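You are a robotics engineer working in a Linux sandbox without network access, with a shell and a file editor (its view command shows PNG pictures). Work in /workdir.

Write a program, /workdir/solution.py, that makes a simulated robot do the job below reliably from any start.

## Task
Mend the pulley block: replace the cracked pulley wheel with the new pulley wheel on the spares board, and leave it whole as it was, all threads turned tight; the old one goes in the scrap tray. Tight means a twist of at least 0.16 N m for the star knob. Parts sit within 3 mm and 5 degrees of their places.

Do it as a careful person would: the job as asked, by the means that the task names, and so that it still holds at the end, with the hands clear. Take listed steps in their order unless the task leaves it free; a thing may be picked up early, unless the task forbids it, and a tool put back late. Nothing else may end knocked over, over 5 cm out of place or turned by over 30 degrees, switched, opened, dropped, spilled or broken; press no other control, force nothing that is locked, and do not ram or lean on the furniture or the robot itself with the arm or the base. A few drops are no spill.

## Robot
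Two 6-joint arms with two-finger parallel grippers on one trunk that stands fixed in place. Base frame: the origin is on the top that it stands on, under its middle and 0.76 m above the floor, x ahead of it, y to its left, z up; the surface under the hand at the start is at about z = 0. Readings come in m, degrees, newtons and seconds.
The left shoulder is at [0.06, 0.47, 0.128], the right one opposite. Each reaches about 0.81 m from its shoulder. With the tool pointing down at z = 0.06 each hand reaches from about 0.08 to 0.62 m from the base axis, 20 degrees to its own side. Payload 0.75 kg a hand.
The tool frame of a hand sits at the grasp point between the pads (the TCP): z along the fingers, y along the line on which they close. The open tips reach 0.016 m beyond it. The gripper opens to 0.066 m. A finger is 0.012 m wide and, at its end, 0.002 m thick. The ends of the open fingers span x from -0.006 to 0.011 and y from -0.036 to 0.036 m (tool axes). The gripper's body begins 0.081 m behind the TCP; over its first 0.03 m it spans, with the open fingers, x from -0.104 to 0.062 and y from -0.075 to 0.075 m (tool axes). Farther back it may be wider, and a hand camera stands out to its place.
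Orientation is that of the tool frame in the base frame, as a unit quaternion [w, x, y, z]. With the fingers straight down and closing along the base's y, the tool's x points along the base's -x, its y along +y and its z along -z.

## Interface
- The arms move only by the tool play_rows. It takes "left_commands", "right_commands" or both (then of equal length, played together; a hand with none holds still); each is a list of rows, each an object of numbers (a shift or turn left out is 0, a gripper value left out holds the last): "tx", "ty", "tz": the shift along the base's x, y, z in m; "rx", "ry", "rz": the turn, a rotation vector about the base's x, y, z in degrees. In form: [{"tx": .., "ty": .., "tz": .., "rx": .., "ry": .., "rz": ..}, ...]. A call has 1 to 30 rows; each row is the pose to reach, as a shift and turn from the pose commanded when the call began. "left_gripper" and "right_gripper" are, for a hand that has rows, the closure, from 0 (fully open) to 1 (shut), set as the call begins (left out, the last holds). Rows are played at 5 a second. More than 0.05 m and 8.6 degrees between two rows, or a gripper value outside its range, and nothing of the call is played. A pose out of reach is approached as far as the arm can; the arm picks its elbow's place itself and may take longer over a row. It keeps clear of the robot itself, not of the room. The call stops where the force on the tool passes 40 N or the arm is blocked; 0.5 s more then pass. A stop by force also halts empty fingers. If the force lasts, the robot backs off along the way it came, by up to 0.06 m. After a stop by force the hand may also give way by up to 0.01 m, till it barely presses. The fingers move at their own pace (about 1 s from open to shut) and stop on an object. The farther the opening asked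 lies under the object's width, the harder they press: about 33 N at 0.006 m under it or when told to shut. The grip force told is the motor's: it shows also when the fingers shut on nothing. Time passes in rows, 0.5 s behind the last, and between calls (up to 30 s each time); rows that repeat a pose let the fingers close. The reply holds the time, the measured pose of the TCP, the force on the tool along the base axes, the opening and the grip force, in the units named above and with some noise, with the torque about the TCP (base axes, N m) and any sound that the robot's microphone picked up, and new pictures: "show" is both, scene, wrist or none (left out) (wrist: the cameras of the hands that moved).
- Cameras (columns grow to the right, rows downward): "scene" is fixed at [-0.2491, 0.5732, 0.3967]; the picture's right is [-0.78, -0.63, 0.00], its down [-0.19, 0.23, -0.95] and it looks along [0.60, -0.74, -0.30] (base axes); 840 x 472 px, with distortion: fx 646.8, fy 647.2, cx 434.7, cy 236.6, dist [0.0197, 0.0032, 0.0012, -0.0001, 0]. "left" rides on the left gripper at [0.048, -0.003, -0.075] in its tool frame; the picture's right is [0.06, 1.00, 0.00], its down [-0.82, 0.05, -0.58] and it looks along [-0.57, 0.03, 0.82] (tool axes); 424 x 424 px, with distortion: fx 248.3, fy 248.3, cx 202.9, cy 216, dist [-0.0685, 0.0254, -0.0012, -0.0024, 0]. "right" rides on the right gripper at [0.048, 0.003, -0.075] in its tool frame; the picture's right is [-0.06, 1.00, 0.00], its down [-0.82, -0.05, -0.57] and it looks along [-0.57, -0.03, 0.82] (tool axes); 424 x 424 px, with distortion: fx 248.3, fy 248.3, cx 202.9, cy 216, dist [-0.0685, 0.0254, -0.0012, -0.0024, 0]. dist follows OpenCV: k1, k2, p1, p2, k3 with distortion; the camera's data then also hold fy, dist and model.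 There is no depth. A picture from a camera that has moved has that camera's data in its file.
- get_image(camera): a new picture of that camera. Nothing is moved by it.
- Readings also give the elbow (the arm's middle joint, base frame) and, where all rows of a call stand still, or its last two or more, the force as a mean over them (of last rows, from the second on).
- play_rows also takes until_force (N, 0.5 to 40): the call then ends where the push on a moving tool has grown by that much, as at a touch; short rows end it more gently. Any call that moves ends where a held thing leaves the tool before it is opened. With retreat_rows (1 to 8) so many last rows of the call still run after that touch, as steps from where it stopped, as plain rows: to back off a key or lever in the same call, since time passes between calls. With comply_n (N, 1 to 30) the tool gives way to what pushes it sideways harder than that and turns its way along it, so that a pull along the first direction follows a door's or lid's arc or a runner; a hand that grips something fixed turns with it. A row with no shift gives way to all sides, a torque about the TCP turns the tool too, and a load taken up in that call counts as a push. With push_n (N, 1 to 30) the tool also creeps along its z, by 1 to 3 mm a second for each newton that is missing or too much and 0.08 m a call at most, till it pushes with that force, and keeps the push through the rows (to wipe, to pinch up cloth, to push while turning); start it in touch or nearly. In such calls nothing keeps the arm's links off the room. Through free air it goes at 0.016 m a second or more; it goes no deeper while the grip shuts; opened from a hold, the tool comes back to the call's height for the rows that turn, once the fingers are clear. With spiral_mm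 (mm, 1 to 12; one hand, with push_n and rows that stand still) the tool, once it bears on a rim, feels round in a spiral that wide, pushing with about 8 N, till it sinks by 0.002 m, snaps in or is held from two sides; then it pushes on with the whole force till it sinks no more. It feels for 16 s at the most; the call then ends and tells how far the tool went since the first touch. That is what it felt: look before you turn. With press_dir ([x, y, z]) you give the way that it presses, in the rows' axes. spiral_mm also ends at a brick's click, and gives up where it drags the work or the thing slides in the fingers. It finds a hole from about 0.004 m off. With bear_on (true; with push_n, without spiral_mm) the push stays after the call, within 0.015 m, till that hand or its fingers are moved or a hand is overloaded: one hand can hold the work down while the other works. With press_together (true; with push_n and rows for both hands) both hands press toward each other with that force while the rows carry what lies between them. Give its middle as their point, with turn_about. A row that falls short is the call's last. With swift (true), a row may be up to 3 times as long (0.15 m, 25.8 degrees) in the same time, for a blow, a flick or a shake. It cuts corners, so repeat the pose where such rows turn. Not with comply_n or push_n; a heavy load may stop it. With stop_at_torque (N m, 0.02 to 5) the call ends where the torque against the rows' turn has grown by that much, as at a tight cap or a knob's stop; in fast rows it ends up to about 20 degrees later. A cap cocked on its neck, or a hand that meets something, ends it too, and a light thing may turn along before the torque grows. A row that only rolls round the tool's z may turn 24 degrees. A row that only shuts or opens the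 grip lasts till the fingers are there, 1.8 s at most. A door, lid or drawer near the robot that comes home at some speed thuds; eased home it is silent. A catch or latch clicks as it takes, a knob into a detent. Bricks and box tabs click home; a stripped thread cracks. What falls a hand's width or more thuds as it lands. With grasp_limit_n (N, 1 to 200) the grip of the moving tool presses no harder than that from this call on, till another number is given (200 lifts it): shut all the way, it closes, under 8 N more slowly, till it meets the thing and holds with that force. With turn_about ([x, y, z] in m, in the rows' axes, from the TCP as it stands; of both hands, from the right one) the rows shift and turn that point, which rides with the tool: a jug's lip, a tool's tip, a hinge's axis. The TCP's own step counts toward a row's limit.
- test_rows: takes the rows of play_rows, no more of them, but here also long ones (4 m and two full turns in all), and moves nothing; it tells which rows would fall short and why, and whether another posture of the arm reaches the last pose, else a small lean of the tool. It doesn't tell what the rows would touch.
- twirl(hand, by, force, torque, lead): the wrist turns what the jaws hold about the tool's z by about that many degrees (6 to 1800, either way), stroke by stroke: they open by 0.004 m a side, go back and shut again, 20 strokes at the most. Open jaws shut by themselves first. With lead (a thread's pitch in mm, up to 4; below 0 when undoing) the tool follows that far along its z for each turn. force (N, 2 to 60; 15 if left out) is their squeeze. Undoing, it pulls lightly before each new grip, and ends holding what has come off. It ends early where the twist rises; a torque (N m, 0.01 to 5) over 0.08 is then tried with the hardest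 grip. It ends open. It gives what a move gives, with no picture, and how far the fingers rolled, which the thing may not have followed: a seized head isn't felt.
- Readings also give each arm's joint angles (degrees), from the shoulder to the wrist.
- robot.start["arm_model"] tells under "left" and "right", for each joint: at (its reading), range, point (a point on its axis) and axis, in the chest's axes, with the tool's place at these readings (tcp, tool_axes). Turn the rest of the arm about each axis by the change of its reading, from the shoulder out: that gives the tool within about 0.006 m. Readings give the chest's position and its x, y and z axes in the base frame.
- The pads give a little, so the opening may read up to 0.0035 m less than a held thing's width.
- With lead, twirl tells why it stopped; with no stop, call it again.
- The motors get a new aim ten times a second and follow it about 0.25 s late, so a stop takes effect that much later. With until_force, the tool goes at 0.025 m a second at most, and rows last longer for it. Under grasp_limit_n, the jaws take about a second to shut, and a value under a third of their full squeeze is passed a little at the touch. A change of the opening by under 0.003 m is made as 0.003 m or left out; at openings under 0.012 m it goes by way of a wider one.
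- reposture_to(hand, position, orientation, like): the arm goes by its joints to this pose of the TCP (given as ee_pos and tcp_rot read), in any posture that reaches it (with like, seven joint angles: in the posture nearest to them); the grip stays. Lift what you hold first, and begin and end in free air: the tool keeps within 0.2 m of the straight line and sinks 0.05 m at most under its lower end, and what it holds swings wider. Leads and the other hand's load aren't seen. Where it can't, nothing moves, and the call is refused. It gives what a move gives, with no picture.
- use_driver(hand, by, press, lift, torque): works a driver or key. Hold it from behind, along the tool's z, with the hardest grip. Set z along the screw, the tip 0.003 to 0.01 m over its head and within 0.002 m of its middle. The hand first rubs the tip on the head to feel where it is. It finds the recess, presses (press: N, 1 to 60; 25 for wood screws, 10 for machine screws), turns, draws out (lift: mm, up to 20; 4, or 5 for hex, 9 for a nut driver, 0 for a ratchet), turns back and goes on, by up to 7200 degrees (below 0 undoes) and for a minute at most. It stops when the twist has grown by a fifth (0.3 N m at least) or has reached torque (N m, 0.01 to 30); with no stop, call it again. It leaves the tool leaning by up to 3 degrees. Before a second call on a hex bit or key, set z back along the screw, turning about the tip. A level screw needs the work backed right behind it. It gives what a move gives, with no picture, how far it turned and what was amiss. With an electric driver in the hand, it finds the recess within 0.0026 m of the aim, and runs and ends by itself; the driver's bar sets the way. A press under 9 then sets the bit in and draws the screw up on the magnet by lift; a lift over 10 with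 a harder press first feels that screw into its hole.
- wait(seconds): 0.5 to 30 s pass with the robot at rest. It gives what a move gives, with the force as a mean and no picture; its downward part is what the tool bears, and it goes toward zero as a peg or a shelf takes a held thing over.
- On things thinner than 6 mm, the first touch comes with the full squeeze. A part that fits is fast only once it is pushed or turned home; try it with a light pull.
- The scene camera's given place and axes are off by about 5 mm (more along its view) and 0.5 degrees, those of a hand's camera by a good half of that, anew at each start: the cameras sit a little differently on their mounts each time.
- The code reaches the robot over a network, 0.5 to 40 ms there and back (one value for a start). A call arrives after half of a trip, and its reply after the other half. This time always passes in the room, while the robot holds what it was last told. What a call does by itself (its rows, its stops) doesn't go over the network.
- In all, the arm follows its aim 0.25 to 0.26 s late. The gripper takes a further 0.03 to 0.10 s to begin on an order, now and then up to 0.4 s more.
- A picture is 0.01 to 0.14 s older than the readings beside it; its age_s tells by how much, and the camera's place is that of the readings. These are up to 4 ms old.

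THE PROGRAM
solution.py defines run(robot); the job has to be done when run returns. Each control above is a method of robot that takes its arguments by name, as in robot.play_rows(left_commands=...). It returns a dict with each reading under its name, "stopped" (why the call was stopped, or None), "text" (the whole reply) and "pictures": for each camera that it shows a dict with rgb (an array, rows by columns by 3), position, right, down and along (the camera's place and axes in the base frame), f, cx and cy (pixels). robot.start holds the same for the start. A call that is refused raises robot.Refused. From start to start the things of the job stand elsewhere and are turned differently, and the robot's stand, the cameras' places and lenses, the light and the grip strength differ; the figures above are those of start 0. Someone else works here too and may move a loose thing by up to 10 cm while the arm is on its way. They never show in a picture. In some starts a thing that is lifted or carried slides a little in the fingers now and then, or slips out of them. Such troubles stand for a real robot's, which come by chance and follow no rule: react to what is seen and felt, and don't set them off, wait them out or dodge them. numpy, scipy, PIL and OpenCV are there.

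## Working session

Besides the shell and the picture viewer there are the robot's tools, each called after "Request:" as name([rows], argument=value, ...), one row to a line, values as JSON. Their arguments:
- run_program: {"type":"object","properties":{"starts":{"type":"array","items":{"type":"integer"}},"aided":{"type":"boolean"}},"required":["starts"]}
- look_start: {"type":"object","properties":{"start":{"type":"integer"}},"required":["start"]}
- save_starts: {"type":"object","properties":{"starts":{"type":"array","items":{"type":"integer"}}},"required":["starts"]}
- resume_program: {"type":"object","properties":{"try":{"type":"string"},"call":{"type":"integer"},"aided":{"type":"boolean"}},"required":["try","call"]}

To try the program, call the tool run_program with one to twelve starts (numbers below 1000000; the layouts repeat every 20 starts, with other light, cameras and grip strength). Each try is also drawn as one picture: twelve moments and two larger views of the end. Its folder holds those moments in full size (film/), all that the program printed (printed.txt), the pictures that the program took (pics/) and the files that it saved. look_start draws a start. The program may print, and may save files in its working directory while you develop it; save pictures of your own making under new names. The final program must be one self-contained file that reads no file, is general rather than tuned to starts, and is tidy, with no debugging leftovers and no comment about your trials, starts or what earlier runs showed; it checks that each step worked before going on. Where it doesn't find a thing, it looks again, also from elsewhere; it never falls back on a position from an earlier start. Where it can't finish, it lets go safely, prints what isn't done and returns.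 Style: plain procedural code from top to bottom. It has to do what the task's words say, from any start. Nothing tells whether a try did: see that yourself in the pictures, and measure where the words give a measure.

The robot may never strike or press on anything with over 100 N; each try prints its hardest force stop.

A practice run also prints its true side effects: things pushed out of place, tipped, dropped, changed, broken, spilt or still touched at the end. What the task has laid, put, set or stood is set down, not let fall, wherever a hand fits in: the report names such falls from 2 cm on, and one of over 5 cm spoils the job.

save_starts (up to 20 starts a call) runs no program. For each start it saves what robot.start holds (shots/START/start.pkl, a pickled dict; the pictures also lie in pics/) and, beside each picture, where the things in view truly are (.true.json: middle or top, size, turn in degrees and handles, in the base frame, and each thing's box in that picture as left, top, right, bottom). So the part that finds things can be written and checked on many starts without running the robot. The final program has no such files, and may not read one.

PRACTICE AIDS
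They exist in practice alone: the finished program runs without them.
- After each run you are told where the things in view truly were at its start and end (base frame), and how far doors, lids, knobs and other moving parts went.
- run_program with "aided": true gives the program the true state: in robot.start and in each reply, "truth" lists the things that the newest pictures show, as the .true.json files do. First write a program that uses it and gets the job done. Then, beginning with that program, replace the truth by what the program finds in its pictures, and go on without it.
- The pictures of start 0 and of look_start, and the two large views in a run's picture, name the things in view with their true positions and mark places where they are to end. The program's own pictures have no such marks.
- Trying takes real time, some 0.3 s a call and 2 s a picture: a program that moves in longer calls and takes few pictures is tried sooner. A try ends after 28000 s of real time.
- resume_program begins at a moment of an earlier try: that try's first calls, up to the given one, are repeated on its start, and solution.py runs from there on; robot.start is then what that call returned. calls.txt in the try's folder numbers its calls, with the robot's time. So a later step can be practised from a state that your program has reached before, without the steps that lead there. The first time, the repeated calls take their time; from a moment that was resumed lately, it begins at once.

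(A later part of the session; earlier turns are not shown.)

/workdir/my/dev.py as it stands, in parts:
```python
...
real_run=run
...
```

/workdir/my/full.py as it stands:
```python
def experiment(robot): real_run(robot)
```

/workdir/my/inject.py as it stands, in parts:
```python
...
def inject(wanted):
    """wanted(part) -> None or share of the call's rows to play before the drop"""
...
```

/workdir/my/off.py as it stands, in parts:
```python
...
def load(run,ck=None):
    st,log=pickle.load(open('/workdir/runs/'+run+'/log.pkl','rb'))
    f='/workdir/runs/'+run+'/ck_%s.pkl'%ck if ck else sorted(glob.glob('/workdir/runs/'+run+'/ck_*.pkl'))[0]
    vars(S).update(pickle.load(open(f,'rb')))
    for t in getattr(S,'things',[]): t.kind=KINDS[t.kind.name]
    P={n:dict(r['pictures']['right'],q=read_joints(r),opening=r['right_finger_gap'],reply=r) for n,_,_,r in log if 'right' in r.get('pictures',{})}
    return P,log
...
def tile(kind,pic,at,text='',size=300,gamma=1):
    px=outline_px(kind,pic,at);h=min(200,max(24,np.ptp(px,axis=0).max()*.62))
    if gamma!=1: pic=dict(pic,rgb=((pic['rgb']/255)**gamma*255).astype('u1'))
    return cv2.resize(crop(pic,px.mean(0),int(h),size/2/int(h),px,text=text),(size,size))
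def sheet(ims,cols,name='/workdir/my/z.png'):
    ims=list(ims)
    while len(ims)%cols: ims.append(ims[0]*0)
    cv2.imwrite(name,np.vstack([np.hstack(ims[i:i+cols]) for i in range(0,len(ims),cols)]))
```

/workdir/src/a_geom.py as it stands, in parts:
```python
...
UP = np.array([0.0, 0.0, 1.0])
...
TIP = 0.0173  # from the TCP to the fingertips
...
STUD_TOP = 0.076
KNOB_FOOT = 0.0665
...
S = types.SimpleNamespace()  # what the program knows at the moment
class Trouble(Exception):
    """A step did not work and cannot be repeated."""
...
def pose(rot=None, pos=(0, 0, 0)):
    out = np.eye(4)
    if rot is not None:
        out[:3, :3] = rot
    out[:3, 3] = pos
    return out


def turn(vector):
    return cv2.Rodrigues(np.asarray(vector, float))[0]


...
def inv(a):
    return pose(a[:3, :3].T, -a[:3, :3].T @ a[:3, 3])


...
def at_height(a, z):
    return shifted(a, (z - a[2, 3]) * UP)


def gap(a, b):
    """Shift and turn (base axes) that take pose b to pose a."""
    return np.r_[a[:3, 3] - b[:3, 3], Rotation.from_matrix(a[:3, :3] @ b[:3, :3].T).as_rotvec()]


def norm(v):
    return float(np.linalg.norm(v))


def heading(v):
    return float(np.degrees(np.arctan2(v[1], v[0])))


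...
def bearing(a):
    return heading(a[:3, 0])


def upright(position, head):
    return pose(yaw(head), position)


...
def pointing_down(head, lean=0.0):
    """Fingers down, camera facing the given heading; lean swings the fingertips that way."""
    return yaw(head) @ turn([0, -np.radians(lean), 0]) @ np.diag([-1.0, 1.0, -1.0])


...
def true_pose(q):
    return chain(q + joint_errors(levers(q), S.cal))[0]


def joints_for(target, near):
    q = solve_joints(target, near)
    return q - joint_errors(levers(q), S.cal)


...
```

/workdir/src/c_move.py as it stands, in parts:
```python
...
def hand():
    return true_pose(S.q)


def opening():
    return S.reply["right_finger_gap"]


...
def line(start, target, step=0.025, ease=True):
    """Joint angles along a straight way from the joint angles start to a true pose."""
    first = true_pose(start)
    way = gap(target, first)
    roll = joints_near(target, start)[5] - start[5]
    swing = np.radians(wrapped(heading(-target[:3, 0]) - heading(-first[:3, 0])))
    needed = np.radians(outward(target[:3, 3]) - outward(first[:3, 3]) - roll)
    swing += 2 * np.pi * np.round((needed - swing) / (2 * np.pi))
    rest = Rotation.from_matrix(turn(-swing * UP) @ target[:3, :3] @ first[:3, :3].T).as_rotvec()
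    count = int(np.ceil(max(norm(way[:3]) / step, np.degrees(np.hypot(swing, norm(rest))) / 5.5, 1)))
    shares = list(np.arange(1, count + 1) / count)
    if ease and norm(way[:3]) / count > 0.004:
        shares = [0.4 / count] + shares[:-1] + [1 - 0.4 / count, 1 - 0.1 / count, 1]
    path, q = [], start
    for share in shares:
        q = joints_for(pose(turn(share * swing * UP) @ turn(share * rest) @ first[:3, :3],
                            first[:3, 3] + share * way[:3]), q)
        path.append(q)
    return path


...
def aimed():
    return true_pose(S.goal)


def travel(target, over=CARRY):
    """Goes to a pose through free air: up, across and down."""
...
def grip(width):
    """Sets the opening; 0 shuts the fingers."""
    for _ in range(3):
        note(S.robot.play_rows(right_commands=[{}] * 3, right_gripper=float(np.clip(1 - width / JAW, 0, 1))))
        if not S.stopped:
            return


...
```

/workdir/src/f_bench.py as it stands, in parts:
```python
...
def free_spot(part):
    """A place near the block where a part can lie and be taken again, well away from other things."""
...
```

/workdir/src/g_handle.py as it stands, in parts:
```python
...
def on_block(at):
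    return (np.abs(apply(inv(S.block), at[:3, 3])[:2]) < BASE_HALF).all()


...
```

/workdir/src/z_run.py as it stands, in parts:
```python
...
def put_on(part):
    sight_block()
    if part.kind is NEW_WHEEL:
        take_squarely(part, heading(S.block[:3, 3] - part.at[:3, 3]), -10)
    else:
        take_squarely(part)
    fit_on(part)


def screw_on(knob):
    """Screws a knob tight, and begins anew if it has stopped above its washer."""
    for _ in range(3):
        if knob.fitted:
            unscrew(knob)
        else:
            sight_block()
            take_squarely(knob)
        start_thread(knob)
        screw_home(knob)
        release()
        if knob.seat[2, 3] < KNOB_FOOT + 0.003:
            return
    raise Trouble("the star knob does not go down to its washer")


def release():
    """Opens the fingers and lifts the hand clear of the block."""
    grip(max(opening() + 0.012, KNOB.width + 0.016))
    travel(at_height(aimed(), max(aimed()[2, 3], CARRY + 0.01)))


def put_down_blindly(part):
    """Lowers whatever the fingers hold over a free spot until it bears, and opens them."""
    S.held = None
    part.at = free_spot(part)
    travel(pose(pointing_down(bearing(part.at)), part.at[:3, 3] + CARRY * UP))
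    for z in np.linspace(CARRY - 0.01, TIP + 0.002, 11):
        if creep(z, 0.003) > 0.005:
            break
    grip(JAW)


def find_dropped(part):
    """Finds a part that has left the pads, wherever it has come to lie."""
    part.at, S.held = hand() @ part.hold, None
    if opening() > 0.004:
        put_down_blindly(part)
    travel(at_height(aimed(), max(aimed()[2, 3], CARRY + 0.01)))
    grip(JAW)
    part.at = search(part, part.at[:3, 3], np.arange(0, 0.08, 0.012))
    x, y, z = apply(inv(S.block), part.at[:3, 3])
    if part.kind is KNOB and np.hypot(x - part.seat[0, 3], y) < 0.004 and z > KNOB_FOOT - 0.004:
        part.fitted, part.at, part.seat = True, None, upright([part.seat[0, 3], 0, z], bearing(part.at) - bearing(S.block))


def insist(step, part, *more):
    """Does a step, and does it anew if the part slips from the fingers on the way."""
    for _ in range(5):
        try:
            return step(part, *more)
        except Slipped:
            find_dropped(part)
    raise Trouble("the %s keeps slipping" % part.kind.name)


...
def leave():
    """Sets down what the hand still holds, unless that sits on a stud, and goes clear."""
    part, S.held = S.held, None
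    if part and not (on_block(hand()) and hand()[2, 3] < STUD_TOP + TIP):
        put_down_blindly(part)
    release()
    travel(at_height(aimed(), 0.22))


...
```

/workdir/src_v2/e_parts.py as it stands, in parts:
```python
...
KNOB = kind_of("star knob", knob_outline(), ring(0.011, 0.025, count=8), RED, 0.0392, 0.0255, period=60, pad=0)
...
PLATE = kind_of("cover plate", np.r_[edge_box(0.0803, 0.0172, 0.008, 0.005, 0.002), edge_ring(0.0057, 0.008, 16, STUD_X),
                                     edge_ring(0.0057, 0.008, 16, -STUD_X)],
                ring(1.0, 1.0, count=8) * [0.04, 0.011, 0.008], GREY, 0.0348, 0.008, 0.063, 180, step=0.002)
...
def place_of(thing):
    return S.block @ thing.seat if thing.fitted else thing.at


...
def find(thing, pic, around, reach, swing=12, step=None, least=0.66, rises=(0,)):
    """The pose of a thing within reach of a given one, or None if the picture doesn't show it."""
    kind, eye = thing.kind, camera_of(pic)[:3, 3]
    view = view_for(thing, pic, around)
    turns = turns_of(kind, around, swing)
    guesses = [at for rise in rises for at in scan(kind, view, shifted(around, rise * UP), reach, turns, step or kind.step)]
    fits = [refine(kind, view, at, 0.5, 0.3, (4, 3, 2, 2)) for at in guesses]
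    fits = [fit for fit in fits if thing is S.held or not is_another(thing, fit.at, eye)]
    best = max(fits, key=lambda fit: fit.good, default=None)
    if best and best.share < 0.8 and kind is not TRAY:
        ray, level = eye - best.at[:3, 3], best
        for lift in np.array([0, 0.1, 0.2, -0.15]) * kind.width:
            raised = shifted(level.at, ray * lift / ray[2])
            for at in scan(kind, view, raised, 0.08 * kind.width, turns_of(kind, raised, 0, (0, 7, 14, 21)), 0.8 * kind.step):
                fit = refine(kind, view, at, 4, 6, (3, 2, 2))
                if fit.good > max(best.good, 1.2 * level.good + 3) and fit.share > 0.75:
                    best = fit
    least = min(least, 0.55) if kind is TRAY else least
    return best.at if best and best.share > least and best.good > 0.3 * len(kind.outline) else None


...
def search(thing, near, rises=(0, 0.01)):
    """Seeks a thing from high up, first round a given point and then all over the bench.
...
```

```bash
cd /workdir && grep -v '^ *$' runs/017_start16/printed.txt | awk '$1>=290 && $1<=345' | grep -vE '> locate|> sight|track_block|creep' | cut -c1-200 | head -40; grep -v '^ *$' runs/017_start8/printed.txt | awk '$1>=240 && $1<=258' | grep -vE '> locate|> sight|track_block' | cut -c1-220;  python3 my/ev.py 017_start16 017_start8 017_start18 017_start19 017_start3 017_start32 017_start17 | cut -c1-170 | head -70
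```

```text
   296 settle(<[ 305.9 -167.8   64.4] y-67 t170.0>) -> None hand [-48.5  -0.2  63.5] h-0 z[9.8 0.1] q7 -72 gap 66.1 F[2.4, 1.3, 4.6] M[-0.17, 0.27, 0.02]
   298 grip(0) -> None hand [-47.7   0.5  40.6] h0 z[10.2 -0. ] q7 -74 gap 55.2 F[-1.7, -0.7, 4.9] M[0.06, -0.09, 0.0]
     300 STOPPED stopped in row 2 (right hand): the held thing left the tool; the commanded pose is now the measured one
300 > find_dropped(cracked wheel)
 300 > put_down_blindly(cracked wheel)
  300 free_spot(cracked wheel) -> <[  80. -170.    0.] y113 t0.0> 
   301 STOPPED stopped in row 5 (right hand): the held thing left the tool; the commanded pose is now the measured one
  314 grip(0.066) -> None hand [ 38.8 208.1  21.8] h-0 z[ 0.1 -0.1] q7 -26 gap 65.5 F[0.0, -2.9, 0.4] M[0.27, 0.04, -0.02]
 316 grip(0.066) -> None hand [ 42.6 207.  140.8] h0 z[ 0.8 -0.3] q7 -27 gap 65.5 F[0.6, 1.3, -6.9] M[0.23, 0.04, -0.05]
 316 > search(cracked wheel, [ 0.08 -0.17  0.  ], [0.   0.01 0.02 0.04 0.05 0.06 0.07])
  318 find(cracked wheel, pic, <[  80. -170.    0.] y0 t0.0>, 0.2, 180, 0.0024, 0.4, [0.   0.01 0.02 0.04 0.05 0.06 0.07]) -> None 33 0.34
  320 find(cracked wheel, pic, <[  80. -170.    0.] y0 t0.0>, 0.2, 180, 0.0024, 0.4, [0.   0.01 0.02 0.04 0.05 0.06 0.07]) -> None 42 0.44
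  322 find(cracked wheel, pic, <[  80. -170.    0.] y0 t0.0>, 0.2, 180, 0.0024, 0.4, [0.   0.01 0.02 0.04 0.05 0.06 0.07]) -> None 35 0.36
  324 find(cracked wheel, pic, <[ 140. -150.    0.] y0 t0.0>, 0.2, 180, 0.0024, 0.4, [..]) -> <[ 305.7 -171.2   18.5] y0 t0.6> 88 0.92 true-est [ 2.4 -3.8  2.5] yaw -67.0 tilt 0
  326 find(cracked wheel, pic, <[ 305.7 -171.2   18.5] y0 t0.6>, 0.02, 12) -> <[ 304.8 -171.    22.1] y0 t0.7> 80 0.94 true-est [ 3.2 -3.9 -1.1] yaw -67.0 tilt 0
326 > throw_out(cracked wheel, scrap tray)
  328 find(scrap tray, pic, <[266.2 110.2   0.4] y33 t0.2>, 0.02, 12) -> <[265.5 110.6   0.6] y33 t0.3> 64 0.74 true-est [ 8.4 -1.5 -0.6] yaw -57.0 tilt 0
  330 find(cracked wheel, pic, <[ 304.8 -171.    22.1] y0 t0.7>, 0.02, 12) -> <[ 304.6 -171.    22. ] y0 t0.7> 82 0.96 true-est [ 3.4 -3.9 -1. ] yaw -67.0 tilt 0
 330 > take(cracked wheel, 50.73, 10)
   332 find(cracked wheel, pic, <[ 304.6 -171.    22. ] y0 t0.7>, 0.02, 12) -> <[ 304.8 -171.    21.9] y0 t0.7> 82 0.96 true-est [ 3.2 -3.8 -0.9] yaw -67.0 tilt 0
  332 choose_grasp(cracked wheel, 50.73, 10) -> [..] 51 10
  332 > try_to_take(cracked wheel, 50.73, 10)
   333 grip(0.0722) -> None hand [-47.    2.1 150.5] h0 z[0.1 0. ] q7 -62 gap 65.5 F[7.4, 9.7, 2.0] M[-0.22, 0.12, 0.03]
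   336 find(cracked wheel, pic, <[ 304.8 -171.    21.9] y0 t0.7>, 0.01) -> <[ 304.  -171.3   21.5] y0 t0.6> 77 0.95 true-est [ 4.  -3.5 -0.5] yaw -67.0 tilt 0
   340 settle(<[ 304.8 -170.5   65. ] y-129 t170.0>) -> None hand [-51.2   2.1  63.6] h-63 z[ 4.4 -8.8] q7 1 gap 65.5 F[2.6, 1.4, 4.7] M[-0.2, 0.21, -0.04]
   342 grip(0) -> None hand [-50.6   2.7  40.1] h-63 z[ 4.4 -9. ] q7 1 gap 55.4 F[-0.1, 0.9, 9.2] M[-0.34, 0.16, -0.01]
 344 > scrap(cracked wheel, scrap tray)
   240 grip(0.0498) -> None hand [-50.2   0.8 158.5] h-0 z[-0.3 -0.1] q7 26 gap 49.3 F[-3.2, -10.3, -3.8] M[0.27, -0.1, 0.02]
   242 creep(0.1093, 0.002) -> 0.005069 hand [  3.   -1.3 104.2] h0 z[-0.4 -0.2] q7 22 gap 49.3 F[-0.1, -0.2, -7.1] M[0.25, -0.16, 0.03]
   245 settle(<[201.7 -80.2  79.3] y-133 t180.0>) -> None hand [ 2.6  0.2 78.7] h-0 z[-0.2 -0.1] q7 22 gap 49.3 F[-1.5, -4.4, 1.5] M[0.26, 0.0, 0.02]
   246 creep(0.0683, 0.002) -> 0.001322 hand [ 3.4  0.5 69.6] h0 z[0.1 0.2] q7 22 gap 49.3 F[0.5, 2.5, 4.2] M[-0.31, 0.01, -0.01]
   247 grip(0) -> None hand [ 3.2 -0.1 68.6] h0 z[0.2 0. ] q7 22 gap 33.3 F[-0.5, -4.5, 4.7] M[0.26, -0.07, -0.01]
     248 STOPPED stopped in row 16 (right hand): the held thing left the tool; the commanded pose is now the measured one
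248 > find_dropped(cover plate)
 250 grip(0.066) -> None hand [  5.3   1.1 141.5] h0 z[ 0.3 -0.1] q7 22 gap 65.7 F[-0.2, -1.5, -6.2] M[0.27, -0.12, 0.03]
 250 > search(cover plate, [ 0.2  -0.08  0.07], [0.   0.01 0.02 0.04 0.05 0.06 0.07])
  252 find(cover plate, pic, <[199.8 -82.4   0. ] y0 t0.0>, 0.2, 180, 0.0032, 0.4, [0.   0.01 0.02 0.04 0.05 0.06 0.07]) -> <[199.3 -83.1  48.3] y47 t0.1> 104 0.93 true-est [12.7 -1.9  1.7] yaw -133.0 tilt 0
  254 find(cover plate, pic, <[199.3 -83.1  48.3] y47 t0.1>, 0.02, 12) -> <[204.9 -77.   47.9] y47 t0.0> 72 0.80 true-est [ 7.1 -8.1  2.1] yaw -133.0 tilt 0
254 > take_off(cover plate)
 254 > take(cover plate)
   256 find(cover plate, pic, <[204.9 -77.   47.9] y47 t0.0>, 0.02, 12) -> <[205.3 -76.5  47.9] y47 t0.0> 69 0.85 true-est [ 6.7 -8.5  2.1] yaw -133.0 tilt 0
  256 choose_grasp(cover plate, 46.51, 0) -> [..] 47 0
  256 > try_to_take(cover plate, 47.1, 0)
   257 grip(0.0498) -> None hand [  6.8   0.3 201.8] h1 z[ 0.1 -0.2] q7 21 gap 49.7 F[-5.1, -10.4, -5.1] M[0.25, -0.14, -0.02]
== 017_start16
112 slide star knob [-1.8  0.1  7.3] -> [ 2.2  2.2 10.2] tilt 1 z 0.062
196 slide star knob [-1.9 -0.1  7.1] -> [0.9 3.4 6.8] tilt 1 z 0.071
216 slide nylon washer [ 1.8  1.8 15.4] -> [ 3.9  3.1 18.4] tilt 1 z 0.060
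277 slide brass spacer [ 2.9  2.1 13.4] -> [ 4.4  2.4 15.8] tilt 0 z 0.061
284 moved brass spacer [0.144, -0.058, 0.045] -68.0 -> [0.145, -0.058, 0.005] -68.0 0 hand [147.5 -54.1 150.8]
300 stopped in row 2 (right hand): the held thing left the tool; the commanded pose is now the
301 stopped in row 5 (right hand): the held thing left the tool; the commanded pose is now the
345 slide cracked pulley wheel [3.2 0.7 9.6] -> [ 3.7  0.1 12.7] tilt 1 z 0.121
402 slide brass spacer [ 6.1  2.7 15.3] -> [ 2.9  2.4 12.7] tilt 0 z 0.107
513 slide star knob [2.4 2.3 4.6] -> [-1.7 -0.2  5.8] tilt 1 z 0.125
617 slide star knob [2.2 2.4 8. ] -> [-1.6 -1.6  5.9] tilt 1 z 0.121
== 017_start8
105 slide star knob [-3.1  9.9  4.5] -> [ 7.  -8.3  4.8] tilt 0 z 0.123
106 slide star knob [ 7.  -8.3  4.8] -> [  1.5 -11.8   4.8] tilt 0 z 0.059
188 slide star knob [-2.6  9.6  6.4] -> [ 6.9 -5.1  7.5] tilt 1 z 0.129
189 slide star knob [ 6.9 -5.1  7.5] -> [ 3.  -7.6  7.4] tilt 1 z 0.062
210 slide nylon washer [ 6.  -9.7 14.5] -> [  5.  -13.1  14.2] tilt 0 z 0.060
230 slide nylon washer [ 5.7 -9.5 14.7] -> [  5.9 -12.6  15.5] tilt 1 z 0.063
248 stopped in row 16 (right hand): the held thing left the tool; the commanded pose is now th
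312 slide cracked pulley wheel [  5.9 -12.4  12.3] -> [ 9.4 -9.9 10.7] tilt 1 z 0.118
329 moved brass spacer [0.247, -0.049, 0.046] -134.0 -> [0.247, -0.049, 0.017] -134.0 0 hand [ 224.9 -393.8   68.8]
336 slide pulley wheel [ 2.1 -0.9  9.9] -> [ 3.1 -5.4  8.5] tilt 0 z 0.058
343 moved brass spacer [0.247, -0.049, 0.017] -134.0 -> [0.177, -0.121, 0.017] -134.0 0 hand [ 295.2 -236.7  148. ]
358 slide pulley wheel [ 6.5 -5.2  9.2] -> [  5.3 -10.2  10.2] tilt 0 z 0.107
398 slide brass spacer [12.  -5.2 13.5] -> [ 7.  -9.7 13.5] tilt 2 z 0.106
479 slide nylon washer [  4.8 -13.3  14.1] -> [  5.6 -10.5  13.6] tilt 0 z 0.107
528 slide star knob [ 2.2 -7.4  6.7] -> [3.4 7.8 6.4] tilt 1 z 0.122
529 slide star knob [3.4 7.8 6.4] -> [-5.5  9.1  6.2] tilt 0 z 0.105
579 slide star knob [-3.2 10.2  5.6] -> [-5.4 -8.8  4.6] tilt 0 z 0.086
632 slide star knob [  1.1 -12.1   6.4] -> [5.8 9.2 5.8] tilt 1 z 0.126
633 slide star knob [5.8 9.2 5.8] -> [-6.  9.  6.] tilt 1 z 0.111
== 017_start18
108 slide star knob [0.4 1.3 5. ] -> [ 0.7 -2.6  4.8] tilt 1 z 0.125
255 moved brass spacer [0.227, -0.351, 0.046] -117.0 -> [0.273, -0.262, 0.046] -117.0 0 hand [ 176.9 -235.3   59.4]
274 slide brass spacer [ 3.  -0.2 12. ] -> [ 3.  -3.3 12.5] tilt 0 z 0.058
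285 moved brass spacer [0.108, -0.171, 0.045] -117.0 -> [0.108, -0.172, 0.005] -117.0 0 hand [ 225.  -353.5  158.9]
310 moved brass spacer [0.273, -0.262, 0.046] -117.0 -> [0.227, -0.351, 0.017] -117.0 0 hand [ 227.8 -352.3  164.6]
399 moved nylon washer [0.157, -0.175, 0.004] -117.0 -> [0.189, -0.124, 0.004] -118.0 0 hand [ 250.6 -141.6   32.2]
550 moved pulley bracket [0.249, -0.308, 0.038] -117.0 -> [0.243, -0.314, 0.038] -116.0 0 hand [ 269.9 -260.4   85.4]
550 moved pulley wheel [0.227, -0.352, 0.031] 167.0 -> [0.222, -0.359, 0.031] 167.0 0 hand [ 269.9 -260.4   85.4]
550 moved nylon washer [0.226, -0.352, 0.062] -116.0 -> [0.221, -0.359, 0.062] -116.0 0 hand [ 269.9 -260.4   85.4]
551 moved pulley wheel [0.266, -0.27, 0.031] -116.0 -> [0.267, -0.262, 0.031] -113.0 0 hand [ 270.2 -260.1  136.5]
551 moved nylon washer [0.221, -0.359, 0.062] -116.0 -> [0.223, -0.351, 0.062] -109.0 0 hand [ 270.2 -260.1  136.5]
551 moved cover plate [0.244, -0.314, 0.054] -116.0 -> [0.246, -0.306, 0.054] -116.0 0 hand [ 270.2 -260.1  136.5]
569 slide star knob [-0.4 -2.9  4.8] -> [0.  1.9 3.9] tilt 0 z 0.123
== 017_start19
112 slide star knob [-2.3 -7.2  5.6] -> [-7.8  1.8  5.2] tilt 0 z 0.059
193 slide star knob [-1.6 -8.   5.7] -> [-7.1  1.3  5.6] tilt 1 z 0.082
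248 moved brass spacer [0.19, -0.041, 0.046] -66.0 -> [0.229, -0.134, 0.046] -65.0 0 hand [212.3 -90.6 106.4]
257 moved brass spacer [0.229, -0.134, 0.046] -65.0 -> [0.187, -0.043, 0.046] -65.0 0 hand [ 133.3 -147.8   60.3]
263 moved brass spacer [0.187, -0.043, 0.046] -65.0 -> [0.229, -0.134, 0.046] -65.0 0 hand [ 141.  -160.5  198.3]
302 slide cracked pulley wheel [-2.7  0.6  9.9] -> [-0.7  7.2  9.9] tilt 1 z 0.117
313 moved brass spacer [0.187, -0.043, 0.046] -65.0 -> [0.229, -0.134, 0.017] -65.0 0 hand [ 235.  -140.7  163.7]
368 slide brass spacer [-1.8 -3.  12.9] -> [-4.4  1.7 13.3] tilt 2 z 0.106
465 moved star knob [0.305, -0.072, 0.013] 24.0 -> [0.353, -0.155, 0.013] 24.0 0 hand [309.4 -77.5  52.3]
485 slide star knob [-5.   0.5  5. ] -> [ 1.6 -8.   5.9] tilt 0 z 0.122
582 slide star knob [-6.8  1.9  5.1] -> [ 0.7 -6.6  5.2] tilt 1 z 0.126
== 017_start3
112 slide star knob [-2.3  2.5  6.4] -> [2.2 1.  6.4] tilt 1 z 0.062
191 slide star knob [-2.3  2.7  7.3] -> [1.3 1.2 7.1] tilt 1 z 0.105
287 moved brass spacer [0.075, -0.196, 0.047] -59.0 -> [0.075, -0.197, 0.005] -59.0 0 hand [ 201.9 -132.9  157.2]
301 slide cracked pulley wheel [5.3 0.1 9.1] -> [ 6.1 -3.  10.5] tilt 0 z 0.121
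345 moved brass spacer [0.149, -0.049, 0.046] -59.0 -> [0.15, -0.048, 0.017] -59.0 0 hand [ 249.9 -245.7   32. ]
488 slide star knob [3.3 1.1 6.4] -> [-1.2  2.6  5.9] tilt 1 z 0.122
584 slide star knob [5.3 0.2 4.9] -> [-0.9  1.6  4.8] tilt 0 z 0.123
587 slide star knob [-1.   1.6  4.7] -> [3.3 0.1 5.4] tilt 0 z 0.102
613 slide star knob [3.7 0.4 6. ] -> [-1.7  2.3  6.7] tilt 1 z 0.128
== 017_start32
107 slide star knob [-6.4 -9.3  2.3] -> [-7.9  4.5  3.3] tilt 1 z 0.055
```

```bash
cd /workdir && cat > my/t1.py <<'E'
exec(open('/workdir/my/off.py').read())
P,log=load('017_start8',254)
plate=S.things[4]
ims=[]
for n,at in ((252,upright([.1993,-.0831,.0483],47)),(254,upright([.2049,-.077,.0479],47)),(256,upright([.2053,-.0765,.0479],47)),(260,upright([.2053,-.0765,.0479],47))):
    n=min(P,key=lambda k:abs(k-n));ims.append(tile(PLATE,P[n],at,str(n),420))
sheet(ims,4)
E
python3 my/t1.py; grep -v '^ *$' runs/017_start8/printed.txt | awk '$1>=258 && $1<=275' | grep -E 'find|hold|grip' | cut -c1-200
```

```text
   260 find(cover plate, pic, <[205.3 -76.5  47.9] y47 t0.0>, 0.01) -> <[200.7 -81.5  47.8] y47 t0.1> 66 0.93 true-est [11.3 -3.5  2.2] yaw -133.0 tilt 0
   266 grip(0) -> None hand [ 4.3  0.3 64.9] h1 z[ 0.1 -0.2] q7 22 gap 33.3 F[2.2, 6.3, 13.3] M[-0.54, 0.21, -0.01]
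   269 find(cover plate, pic, <[ 276.1 -146.    42.4] y46 t0.4>, 0.008, 6) -> <[ 276.  -146.4   42.7] y46 t0.5> 74 0.84 true-est [10.1 -4.6  2.3] yaw -134.0 tilt 0
  269 check_hold(cover plate) -> pic <[ 3.4 -0.1 16.8] y-180 t179.8>
   272 grip(0.0423) -> None hand [  9.3 -97.8  16.8] h0 z[-0.4 -0.3] q7 9 gap 42.3 F[-0.4, 0.3, 3.4] M[-0.07, 0.09, -0.01]
   275 find(cover plate, pic, <[ 275.3 -145.2    0. ] y47 t0.0>, 0.02, 12) -> <[ 273.7 -146.6   -0.4] y47 t0.1> 112 1.00 true-est [11.3 -3.4  0.4] yaw -134.0 tilt 0
```

View /workdir/my/z.png

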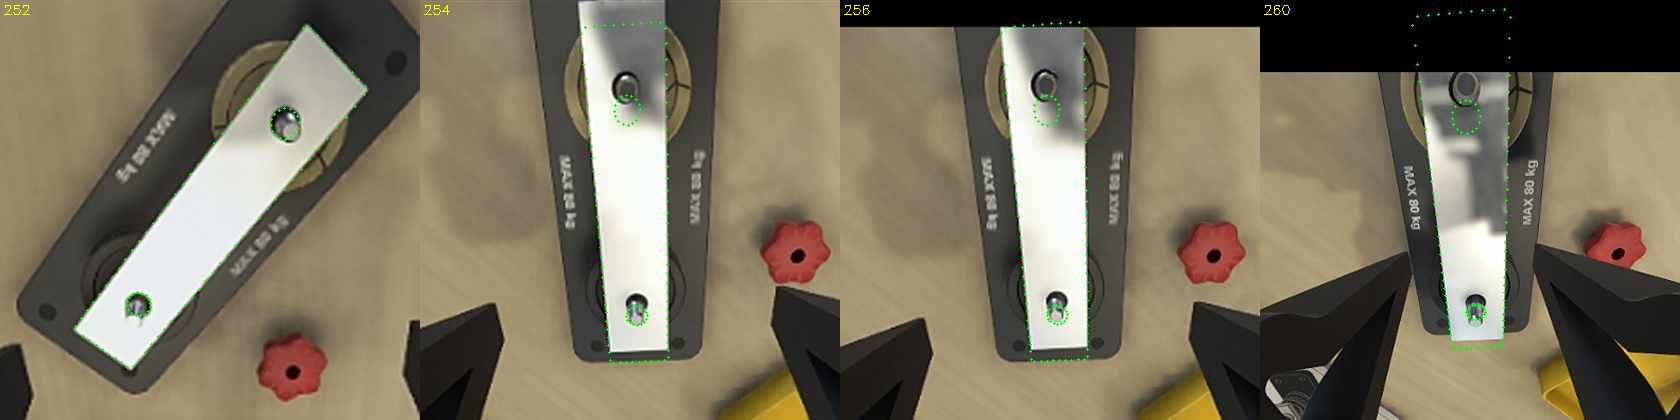

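```bash
cd /workdir && python3 - <<'E'
def sub(f,a,b,n=1):
    s=open(f).read(); assert s.count(a)>=1,(f,a); open(f,'w').write(s.replace(a,b) if n==0 else s.replace(a,b,n))
sub('src/z_run.py','''    release()
    travel(at_height(aimed(), 0.22))
''','''    release()
    travel(pose(pointing_down(40), [0.3, -0.25, 0.24]))
''')
sub('src/c_move.py','''        q = joints_for(pose(turn(share * swing * UP) @ turn(share * rest) @ first[:3, :3],
                            first[:3, 3] + share * way[:3]), q)
        path.append(q)
''','''        goal = pose(turn(share * swing * UP) @ turn(share * rest) @ first[:3, :3], first[:3, 3] + share * way[:3])
        q = joints_for(goal, q)
        if norm(gap(goal, true_pose(q))) > 0.02:
            raise Trouble("the way leads out of the arm's reach")
        path.append(q)
''')
s=open('src/z_run.py').read()
a=s.index('def find_dropped');b=s.index('def insist')
s=s[:a]+'''def find_dropped(part):
    """Finds a part that has left the pads, wherever it has come to lie."""
    part.at, S.held = hand() @ part.hold, None
    grip(0)
    if opening() > 0.004 and not over_studs():
        put_down_blindly(part)
    release()
    part.at = search(part, part.at[:3, 3], np.arange(0, 0.08, 0.012))
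    seen = inv(S.block) @ part.at
    off = seen[:3, 3] - part.seat[:3, 3]
    if part.kind is KNOB and norm(off[:2]) < 0.004 and seen[2, 3] > KNOB_FOOT - 0.004:
        part.fitted, part.at, part.seat = True, None, upright(part.seat[:3, 3] + off[2] * UP, bearing(seen))
    elif part.kind is not KNOB and norm(off[:2]) < 0.01 and abs(off[2]) < 0.004:
        part.fitted, part.at = True, None


'''+s[b:]
s=s.replace('''def put_down_blindly(part):''','''def over_studs():
    """Whether the fingertips are down among the block's studs."""
    return on_block(hand()) and hand()[2, 3] < STUD_TOP + TIP


def put_down_blindly(part):''').replace("if part and not (on_block(hand()) and hand()[2, 3] < STUD_TOP + TIP):","if part and not over_studs():").replace('over_studs','among_studs')
s=s.replace("heading(S.block[:3, 3] - part.at[:3, 3]), -10","heading(S.block[:3, 3] - place_of(part)[:3, 3]), -10")
s=s.replace('''    part.at, S.held = hand() @ part.hold, None
    grip(0)
    if opening() > 0.004 and not among_studs():
        put_down_blindly(part)
''','''    part.at, S.held = hand() @ part.hold, None
    if not among_studs():
        grip(0)
        if opening() > 0.004:
            put_down_blindly(part)
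''').replace('''    S.held = None
    part.at = free_spot(part)''','''    part.at = free_spot(part)''')
open('src/z_run.py','w').write(s)
sub('src/e_parts.py','if fit.good > max(best.good, 1.2 * level.good + 3) and fit.share > 0.75:','if fit.good > max(best.good, 1.2 * level.good + 3) and fit.share > 0.75 and fit.at[2, 3] > -0.002:')
open('my/e21.py','w').write('''
def experiment(robot):
    RNG.seed(str(robot.start['left_ee_pos']));seen={}
    def wanted(part):
        key=(id(part),STEP[0])
        if key not in seen: seen[key]=RNG.random()<0.45
        if seen[key] and RNG.random()<0.7: seen[key]=False;return True
    inject(wanted)
    real_run(robot)
STEP=[0]
_insist=insist
def insist(*a):
    STEP[0]+=1;return _insist(*a)
''')
E
./mk.sh "my/inject.py my/e21.py" && echo ok
```

```text
ok
```

Request:
run_program(starts=[20,21,24,26,27,29,33,38], aided=true)

```text
start 20: the program ran to its end; ended at 1198 s after 598 calls; force stops 0; side effects: none; picture: runs/018_start20/film.png
truly, at the start (base frame, m): pulley bracket middle [0.221, -0.063, 0.038], turned -81.0 degrees; pulley wheel middle [0.212, -0.014, 0.031], turned -81.0 degrees; nylon washer middle [0.212, -0.014, 0.062], turned -81.0 degrees; pulley wheel middle [0.275, -0.379, 0.019], turned -87.0 degrees; nylon washer middle [0.229, -0.113, 0.062], turned -81.0 degrees; cover plate middle [0.221, -0.063, 0.054], turned -81.0 degrees; star knob middle [0.212, -0.014, 0.079], turned -81.0 degrees; star knob middle [0.229, -0.113, 0.079], turned -81.0 degrees; cracked pulley wheel middle [0.229, -0.113, 0.031], turned -81.0 degrees; scrap top [0.291, 0.169, 0.004], turned -89.0 degrees; scrap tray middle [0.291, 0.169, 0.016], turned -89.0 degrees; pulley block leaflet middle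 [0.564, -0.145, 0.133], turned -96.0 degrees; spares board middle [0.297, -0.343, 0.011], turned -96.0 degrees; table box left latch middle [0.35, -0.474, 0.119], turned to 148.0 degrees (shut 0.0, open 150.0); tee shirt middle [0.536, 0.41, 0.022], its own corners (two of the hem, then the upper outer ends) [[0.791, 0.296, 0.003], [0.791, 0.458, 0.009], [0.446, 0.505, 0.035], [0.435, 0.303, 0.046]], the middle of its top edge [0.315, 0.414, 0.008], 34% lying open
truly, at the end (base frame, m): pulley bracket middle [0.217, -0.067, 0.038], turned -81.0 degrees; pulley wheel middle [0.209, -0.017, 0.031], turned -81.0 degrees; nylon washer middle [0.208, -0.018, 0.062], turned -81.0 degrees; pulley wheel middle [0.224, -0.116, 0.031], turned -83.0 degrees; nylon washer middle [0.224, -0.116, 0.062], turned -81.0 degrees; cover plate middle [0.216, -0.066, 0.054], turned -81.0 degrees; star knob middle [0.47, 0.064, 0.015], turned 118.0 degrees; star knob middle [0.304, -0.018, 0.013], turned 10.0 degrees; cracked pulley wheel middle [0.285, 0.155, 0.014], turned -110.0 degrees; scrap top [0.291, 0.169, 0.004], turned -89.0 degrees; spares board middle [0.297, -0.343, 0.011], turned -96.0 degrees; table box left latch middle [0.35, -0.474, 0.119], turned to 148.0 degrees (shut 0.0, open 150.0); pulley block leaflet middle [0.564, -0.145, 0.133], turned -96.0 degrees; tee shirt middle [0.536, 0.41, 0.022], its own corners (two of the hem, then the upper outer ends) [[0.791, 0.296, 0.003], [0.791, 0.458, 0.009], [0.446, 0.505, 0.035], [0.435, 0.303, 0.046]], the middle of its top edge [0.315, 0.414, 0.008], 34% lying open; scrap tray middle [0.291, 0.169, 0.016], turned -89.0 degrees; shorts middle [0.539, 0.609, 0.01], its own corners (two of the hem, then the upper outer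 ends) [[0.277, 0.706, 0.002], [0.327, 0.475, 0.002], [0.792, 0.538, 0.014], [0.737, 0.736, 0.002]], the middle of its top edge [0.772, 0.619, 0.006], 49% lying open
truly, parts that move: table box left latch turns from 0 (shut) to 150 (open) degrees: 148 at the start, 148 to 148 on the way, 148 at the end; table box right latch turns from 0 (shut) to 150 (open) degrees: 148 at the start, 148 to 148 on the way, 148 at the end; table box carry handle turns from 0 (shut) to 92 (open) degrees: -0 at the start, -0 to -0 on the way, -0 at the end
                                                                                                                                                                                                                                                                                                                                                                                                                                                                                                                                                                                                                                                                                                                                                                                                                                                                                                                                                                                                                                                                                                                                                                                                                                                                                                                                                                                                                                                                                                                                                                                                                                                                                                                                                                                                                                                                                                                          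                                                                                                                                                                                                                                                                                                                                                                                                                                                                                                         
done Stopped: the star knob was not found. Not done: screw on the star knob, screw on the star knob, throw out the cracked wheel.
calls 598 real 673 sim 1197.9

start 21: the program ran to its end; ended at 328 s after 151 calls; force stops 0; side effects: none; picture: runs/018_start21/film.png
truly, at the start (base frame, m): pulley bracket middle [0.23, -0.156, 0.038], turned -111.0 degrees; brass spacer middle [0.248, -0.109, 0.046], turned -111.0 degrees; pulley wheel middle [0.248, -0.109, 0.031], turned -111.0 degrees; nylon washer middle [0.248, -0.109, 0.062], turned -111.0 degrees; brass spacer middle [0.212, -0.202, 0.046], turned -111.0 degrees; pulley wheel middle [0.268, -0.457, 0.019], turned -143.0 degrees; nylon washer middle [0.212, -0.202, 0.062], turned -111.0 degrees; cover plate middle [0.23, -0.156, 0.054], turned -111.0 degrees; star knob middle [0.248, -0.109, 0.079], turned -111.0 degrees; star knob middle [0.212, -0.202, 0.079], turned -111.0 degrees; cracked pulley wheel middle [0.212, -0.202, 0.031], turned -111.0 degrees; scrap top [0.265, 0.069, 0.004], turned -100.0 degrees; shorts middle [0.539, 0.509, 0.01], its own corners (two of the hem, then the upper outer ends) [[0.277, 0.606, 0.002], [0.327, 0.375, 0.002], [0.792, 0.438, 0.014], [0.737, 0.636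, 0.002]], the middle of its top edge [0.772, 0.52, 0.006], 49% lying open; sports vest middle [0.52, 0.607, 0.037], its own corners (two of the hem, then the upper outer ends) [[0.314, 0.647, 0.002], [0.743, 0.584, 0.009], [0.613, 0.615, 0.041], [0.388, 0.648, 0.04]], the middle of its top edge [0.496, 0.621, 0.072], 30% lying open; tee shirt middle [0.536, 0.31, 0.022], its own corners (two of the hem, then the upper outer ends) [[0.791, 0.196, 0.003], [0.79, 0.359, 0.009], [0.446, 0.405, 0.035], [0.435, 0.203, 0.046]], the middle of its top edge [0.315, 0.314, 0.008], 34% lying open; pulley block leaflet middle [0.501, -0.301, 0.133], turned -92.0 degrees
truly, at the end (base frame, m): pulley bracket middle [0.228, -0.159, 0.038], turned -111.0 degrees; brass spacer middle [0.246, -0.113, 0.046], turned -111.0 degrees; pulley wheel middle [0.246, -0.113, 0.031], turned -111.0 degrees; nylon washer middle [0.246, -0.113, 0.062], turned -111.0 degrees; brass spacer middle [0.21, -0.206, 0.046], turned -111.0 degrees; pulley wheel middle [0.268, -0.457, 0.019], turned -143.0 degrees; nylon washer middle [0.21, -0.206, 0.062], turned -111.0 degrees; cover plate middle [0.228, -0.159, 0.054], turned -111.0 degrees; star knob middle [0.246, -0.113, 0.079], turned -111.0 degrees; star knob middle [0.271, -0.239, 0.013], turned 158.0 degrees; cracked pulley wheel middle [0.21, -0.206, 0.031], turned -111.0 degrees; scrap top [0.265, 0.069, 0.004], turned -100.0 degrees; shorts middle [0.539, 0.509, 0.01], its own corners (two of the hem, then the upper outer ends) [[0.277, 0.606, 0.002], [0.327, 0.375, 0.002], [0.792, 0.438, 0.014], [0.737, 0.636, 0.002]], the middle of its top edge [0.772, 0.52, 0.006], 49% lying open; sports vest middle [0.52, 0.607, 0.037], its own corners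 (two of the hem, then the upper outer ends) [[0.314, 0.647, 0.002], [0.743, 0.584, 0.009], [0.613, 0.615, 0.041], [0.388, 0.648, 0.04]], the middle of its top edge [0.496, 0.621, 0.072], 30% lying open; pulley block leaflet middle [0.501, -0.301, 0.133], turned -92.0 degrees; tee shirt middle [0.536, 0.31, 0.022], its own corners (two of the hem, then the upper outer ends) [[0.791, 0.196, 0.003], [0.79, 0.359, 0.009], [0.446, 0.405, 0.035], [0.435, 0.203, 0.046]], the middle of its top edge [0.315, 0.314, 0.008], 34% lying open
truly, parts that move: table box left latch turns from 0 (shut) to 150 (open) degrees: 148 at the start, 148 to 148 on the way, 148 at the end
                                                                                                                                                                                                                                                                                                                                                                                                                                                                                                                                                                                                                                                                                                                                                                                                                                                                                                                                                                                                                                                                                                                                                                                                                                                                                                                                                                                                                                                                                                                                                                                                                                                                                                                                                                                         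                                                                                                                                                                                                                                                                                                                                                                                                                                                                                                                                                                                                                 
done Stopped: the star knob was not found. Not done: take off the star knob, take off the star knob, take off the washer, take off the washer, take off the
calls 151 real 223 sim 328.0

start 24: the program ran to its end; ended at 994 s after 483 calls; force stops 1, the hardest at 48 N; side effects: pb worn was dropped, not set down; picture: runs/018_start24/film.png
truly, at the start (base frame, m): pulley bracket middle [0.388, -0.184, 0.038], turned -103.0 degrees; brass spacer middle [0.399, -0.135, 0.046], turned -103.0 degrees; pulley wheel middle [0.399, -0.135, 0.031], turned -103.0 degrees; nylon washer middle [0.399, -0.135, 0.062], turned -103.0 degrees; brass spacer middle [0.376, -0.233, 0.046], turned -103.0 degrees; pulley wheel middle [0.375, -0.456, 0.019], turned 115.0 degrees; nylon washer middle [0.376, -0.233, 0.062], turned -103.0 degrees; cover plate middle [0.388, -0.184, 0.054], turned -103.0 degrees; star knob middle [0.399, -0.135, 0.079], turned -103.0 degrees; star knob middle [0.376, -0.233, 0.079], turned -103.0 degrees; cracked pulley wheel middle [0.376, -0.233, 0.031], turned -103.0 degrees; scrap top [0.275, 0.108, 0.004], turned -90.0 degrees;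 table box left latch middle [0.337, -0.527, 0.119], turned to 148.0 degrees (shut 0.0, open 150.0); scrap tray middle [0.275, 0.108, 0.016], turned -90.0 degrees; spares board middle [0.351, -0.415, 0.011], turned -99.0 degrees; pulley block leaflet middle [0.59, -0.085, 0.133], turned -85.0 degrees
truly, at the end (base frame, m): pulley bracket middle [0.382, -0.185, 0.038], turned -104.0 degrees; brass spacer middle [0.394, -0.136, 0.046], turned -104.0 degrees; pulley wheel middle [0.394, -0.136, 0.031], turned -104.0 degrees; nylon washer middle [0.231, -0.102, 0.004], turned -103.0 degrees; brass spacer middle [0.37, -0.233, 0.046], turned -120.0 degrees; pulley wheel middle [0.37, -0.233, 0.031], turned 97.0 degrees; nylon washer middle [0.225, -0.221, 0.004], turned -103.0 degrees; cover plate middle [0.274, -0.223, 0.004], turned -103.0 degrees; star knob middle [0.232, -0.16, 0.013], turned -14.0 degrees; star knob middle [0.283, -0.075, 0.013], turned -14.0 degrees; cracked pulley wheel middle [0.271, 0.085, 0.014], turned -110.0 degrees; scrap top [0.275, 0.108, 0.004], turned -90.0 degrees; spares board middle [0.344, -0.414, 0.011], turned -102.0 degrees; table box left latch middle [0.337, -0.527, 0.119], turned to 148.0 degrees (shut 0.0, open 150.0); pulley block leaflet middle [0.59, -0.085, 0.133], turned -85.0 degrees; tee shirt middle [0.536, 0.36, 0.022], its own corners (two of the hem, then the upper outer ends) [[0.791, 0.246, 0.003], [0.791, 0.408, 0.009], [0.446, 0.455, 0.035], [0.435, 0.253, 0.046]], the middle of its top edge [0.315, 0.364, 0.008], 34% lying open
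truly, parts that move: table box left latch turns from 0 (shut) to 150 (open) degrees: 148 at the start, 148 to 148 on the way, 148 at the end; table box carry handle turns from 0 (shut) to 92 (open) degrees: -0 at the start, -0 to -0 on the way, -0 at the end; table box right latch turns from 0 (shut) to 150 (open) degrees: 148 at the start, 148 to 148 on the way, 148 at the end
                                                                                                                                                                                                                                                                                                                                                                                                                                                                                                                                                                                                                                                                                                                                                                                                                                                                                                                                                                                                                                                                                                                                                                                                                                                                                                                                                                                                                                                                                                                                                                                                                                                                                                                                                                                                                                                                                                                                                                                                                                                                                                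                                                                                                                                                                                                                                                                                                          
done Stopped: the spacer was not found. Not done: put on the spacer, put on the cover plate, put on the washer, put on the washer, screw on the star knob, 
calls 483 real 570 sim 993.5

start 26: the program ran to its end; ended at 1769 s after 813 calls; force stops 0; side effects: none; picture: runs/018_start26/film.png
truly, at the start (base frame, m): pulley bracket middle [0.273, -0.113, 0.038], turned -94.0 degrees; brass spacer middle [0.276, -0.063, 0.046], turned -94.0 degrees; pulley wheel middle [0.276, -0.063, 0.031], turned -94.0 degrees; nylon washer middle [0.276, -0.063, 0.062], turned -94.0 degrees; brass spacer middle [0.27, -0.163, 0.046], turned -94.0 degrees; pulley wheel middle [0.202, -0.332, 0.018], turned 160.0 degrees; nylon washer middle [0.27, -0.163, 0.062], turned -94.0 degrees; cover plate middle [0.273, -0.113, 0.054], turned -94.0 degrees; star knob middle [0.276, -0.063, 0.079], turned -94.0 degrees; star knob middle [0.27, -0.163, 0.079], turned -94.0 degrees; cracked pulley wheel middle [0.27, -0.163, 0.031], turned -94.0 degrees; scrap top [0.196, 0.154, 0.004], turned -83.0 degrees; pulley block leaflet middle [0.508, -0.008, 0.133], turned -107.0 degrees; spares board middle [0.268, -0.385, 0.011], turned -85.0 degrees; scrap tray middle [0.196, 0.154, 0.016], turned -83.0 degrees
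truly, at the end (base frame, m): pulley bracket middle [0.262, -0.127, 0.038], turned -93.0 degrees; pulley wheel middle [0.265, -0.077, 0.031], turned -93.0 degrees; nylon washer middle [0.265, -0.077, 0.062], turned -98.0 degrees; brass spacer middle [0.259, -0.176, 0.046], turned -93.0 degrees; pulley wheel middle [0.259, -0.176, 0.031], turned 176.0 degrees; nylon washer middle [0.259, -0.176, 0.062], turned -170.0 degrees; cover plate middle [0.262, -0.127, 0.054], turned -93.0 degrees; star knob middle [0.265, -0.077, 0.079], turned 146.0 degrees; star knob middle [0.26, -0.177, 0.079], turned 77.0 degrees; cracked pulley wheel middle [0.191, 0.139, 0.014], turned -103.0 degrees; scrap top [0.196, 0.154, 0.004], turned -83.0 degrees; spares board middle [0.268, -0.385, 0.011], turned -85.0 degrees; tee shirt middle [0.486, 0.36, 0.022], its own corners (two of the hem, then the upper outer ends) [[0.741, 0.246, 0.003], [0.741, 0.408, 0.009], [0.396, 0.455, 0.035], [0.385, 0.253, 0.046]], the middle of its top edge [0.265, 0.364, 0.008], 34% lying open; shorts middle [0.489, 0.559, 0.01], its own corners (two of the hem, then the upper outer ends) [[0.227, 0.656, 0.002], [0.277, 0.425, 0.002], [0.742, 0.488, 0.014], [0.687, 0.686, 0.002]], the middle of its top edge [0.722, 0.569, 0.006], 49% lying open; pulley block leaflet middle [0.508, -0.008, 0.133], turned -107.0 degrees; sports vest middle [0.47, 0.657, 0.037], its own corners (two of the hem, then the upper outer ends) [[0.264, 0.697, 0.002], [0.693, 0.634, 0.009], [0.564, 0.665, 0.041], [0.338, 0.698, 0.04]], the middle of its top edge [0.446, 0.671, 0.072], 30% lying open
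truly, parts that move: table box left latch turns from 0 (shut) to 150 (open) degrees: 148 at the start, 148 to 148 on the way, 148 at the end
                                                                                                                                                                                                                                                                                                                                                                                                                                                                                                                                                                                                                                                                                                                                                                                                                                                                                                                                                                                                                                                                                                                                                                                                                                                                                                                                                                                                                                                                                                                                                                                                                                                                                                                                                                                                                                                                                                                                                                                                                                                                                                                                                                                                                                                                                                                                                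                                                                                                                                     
done The pulley block is mended, and the cracked wheel lies in the scrap tray.
calls 813 real 1027 sim 1769.3

start 27: the program ran to its end; ended at 732 s after 330 calls; force stops 0; side effects: none; picture: runs/018_start27/film.png
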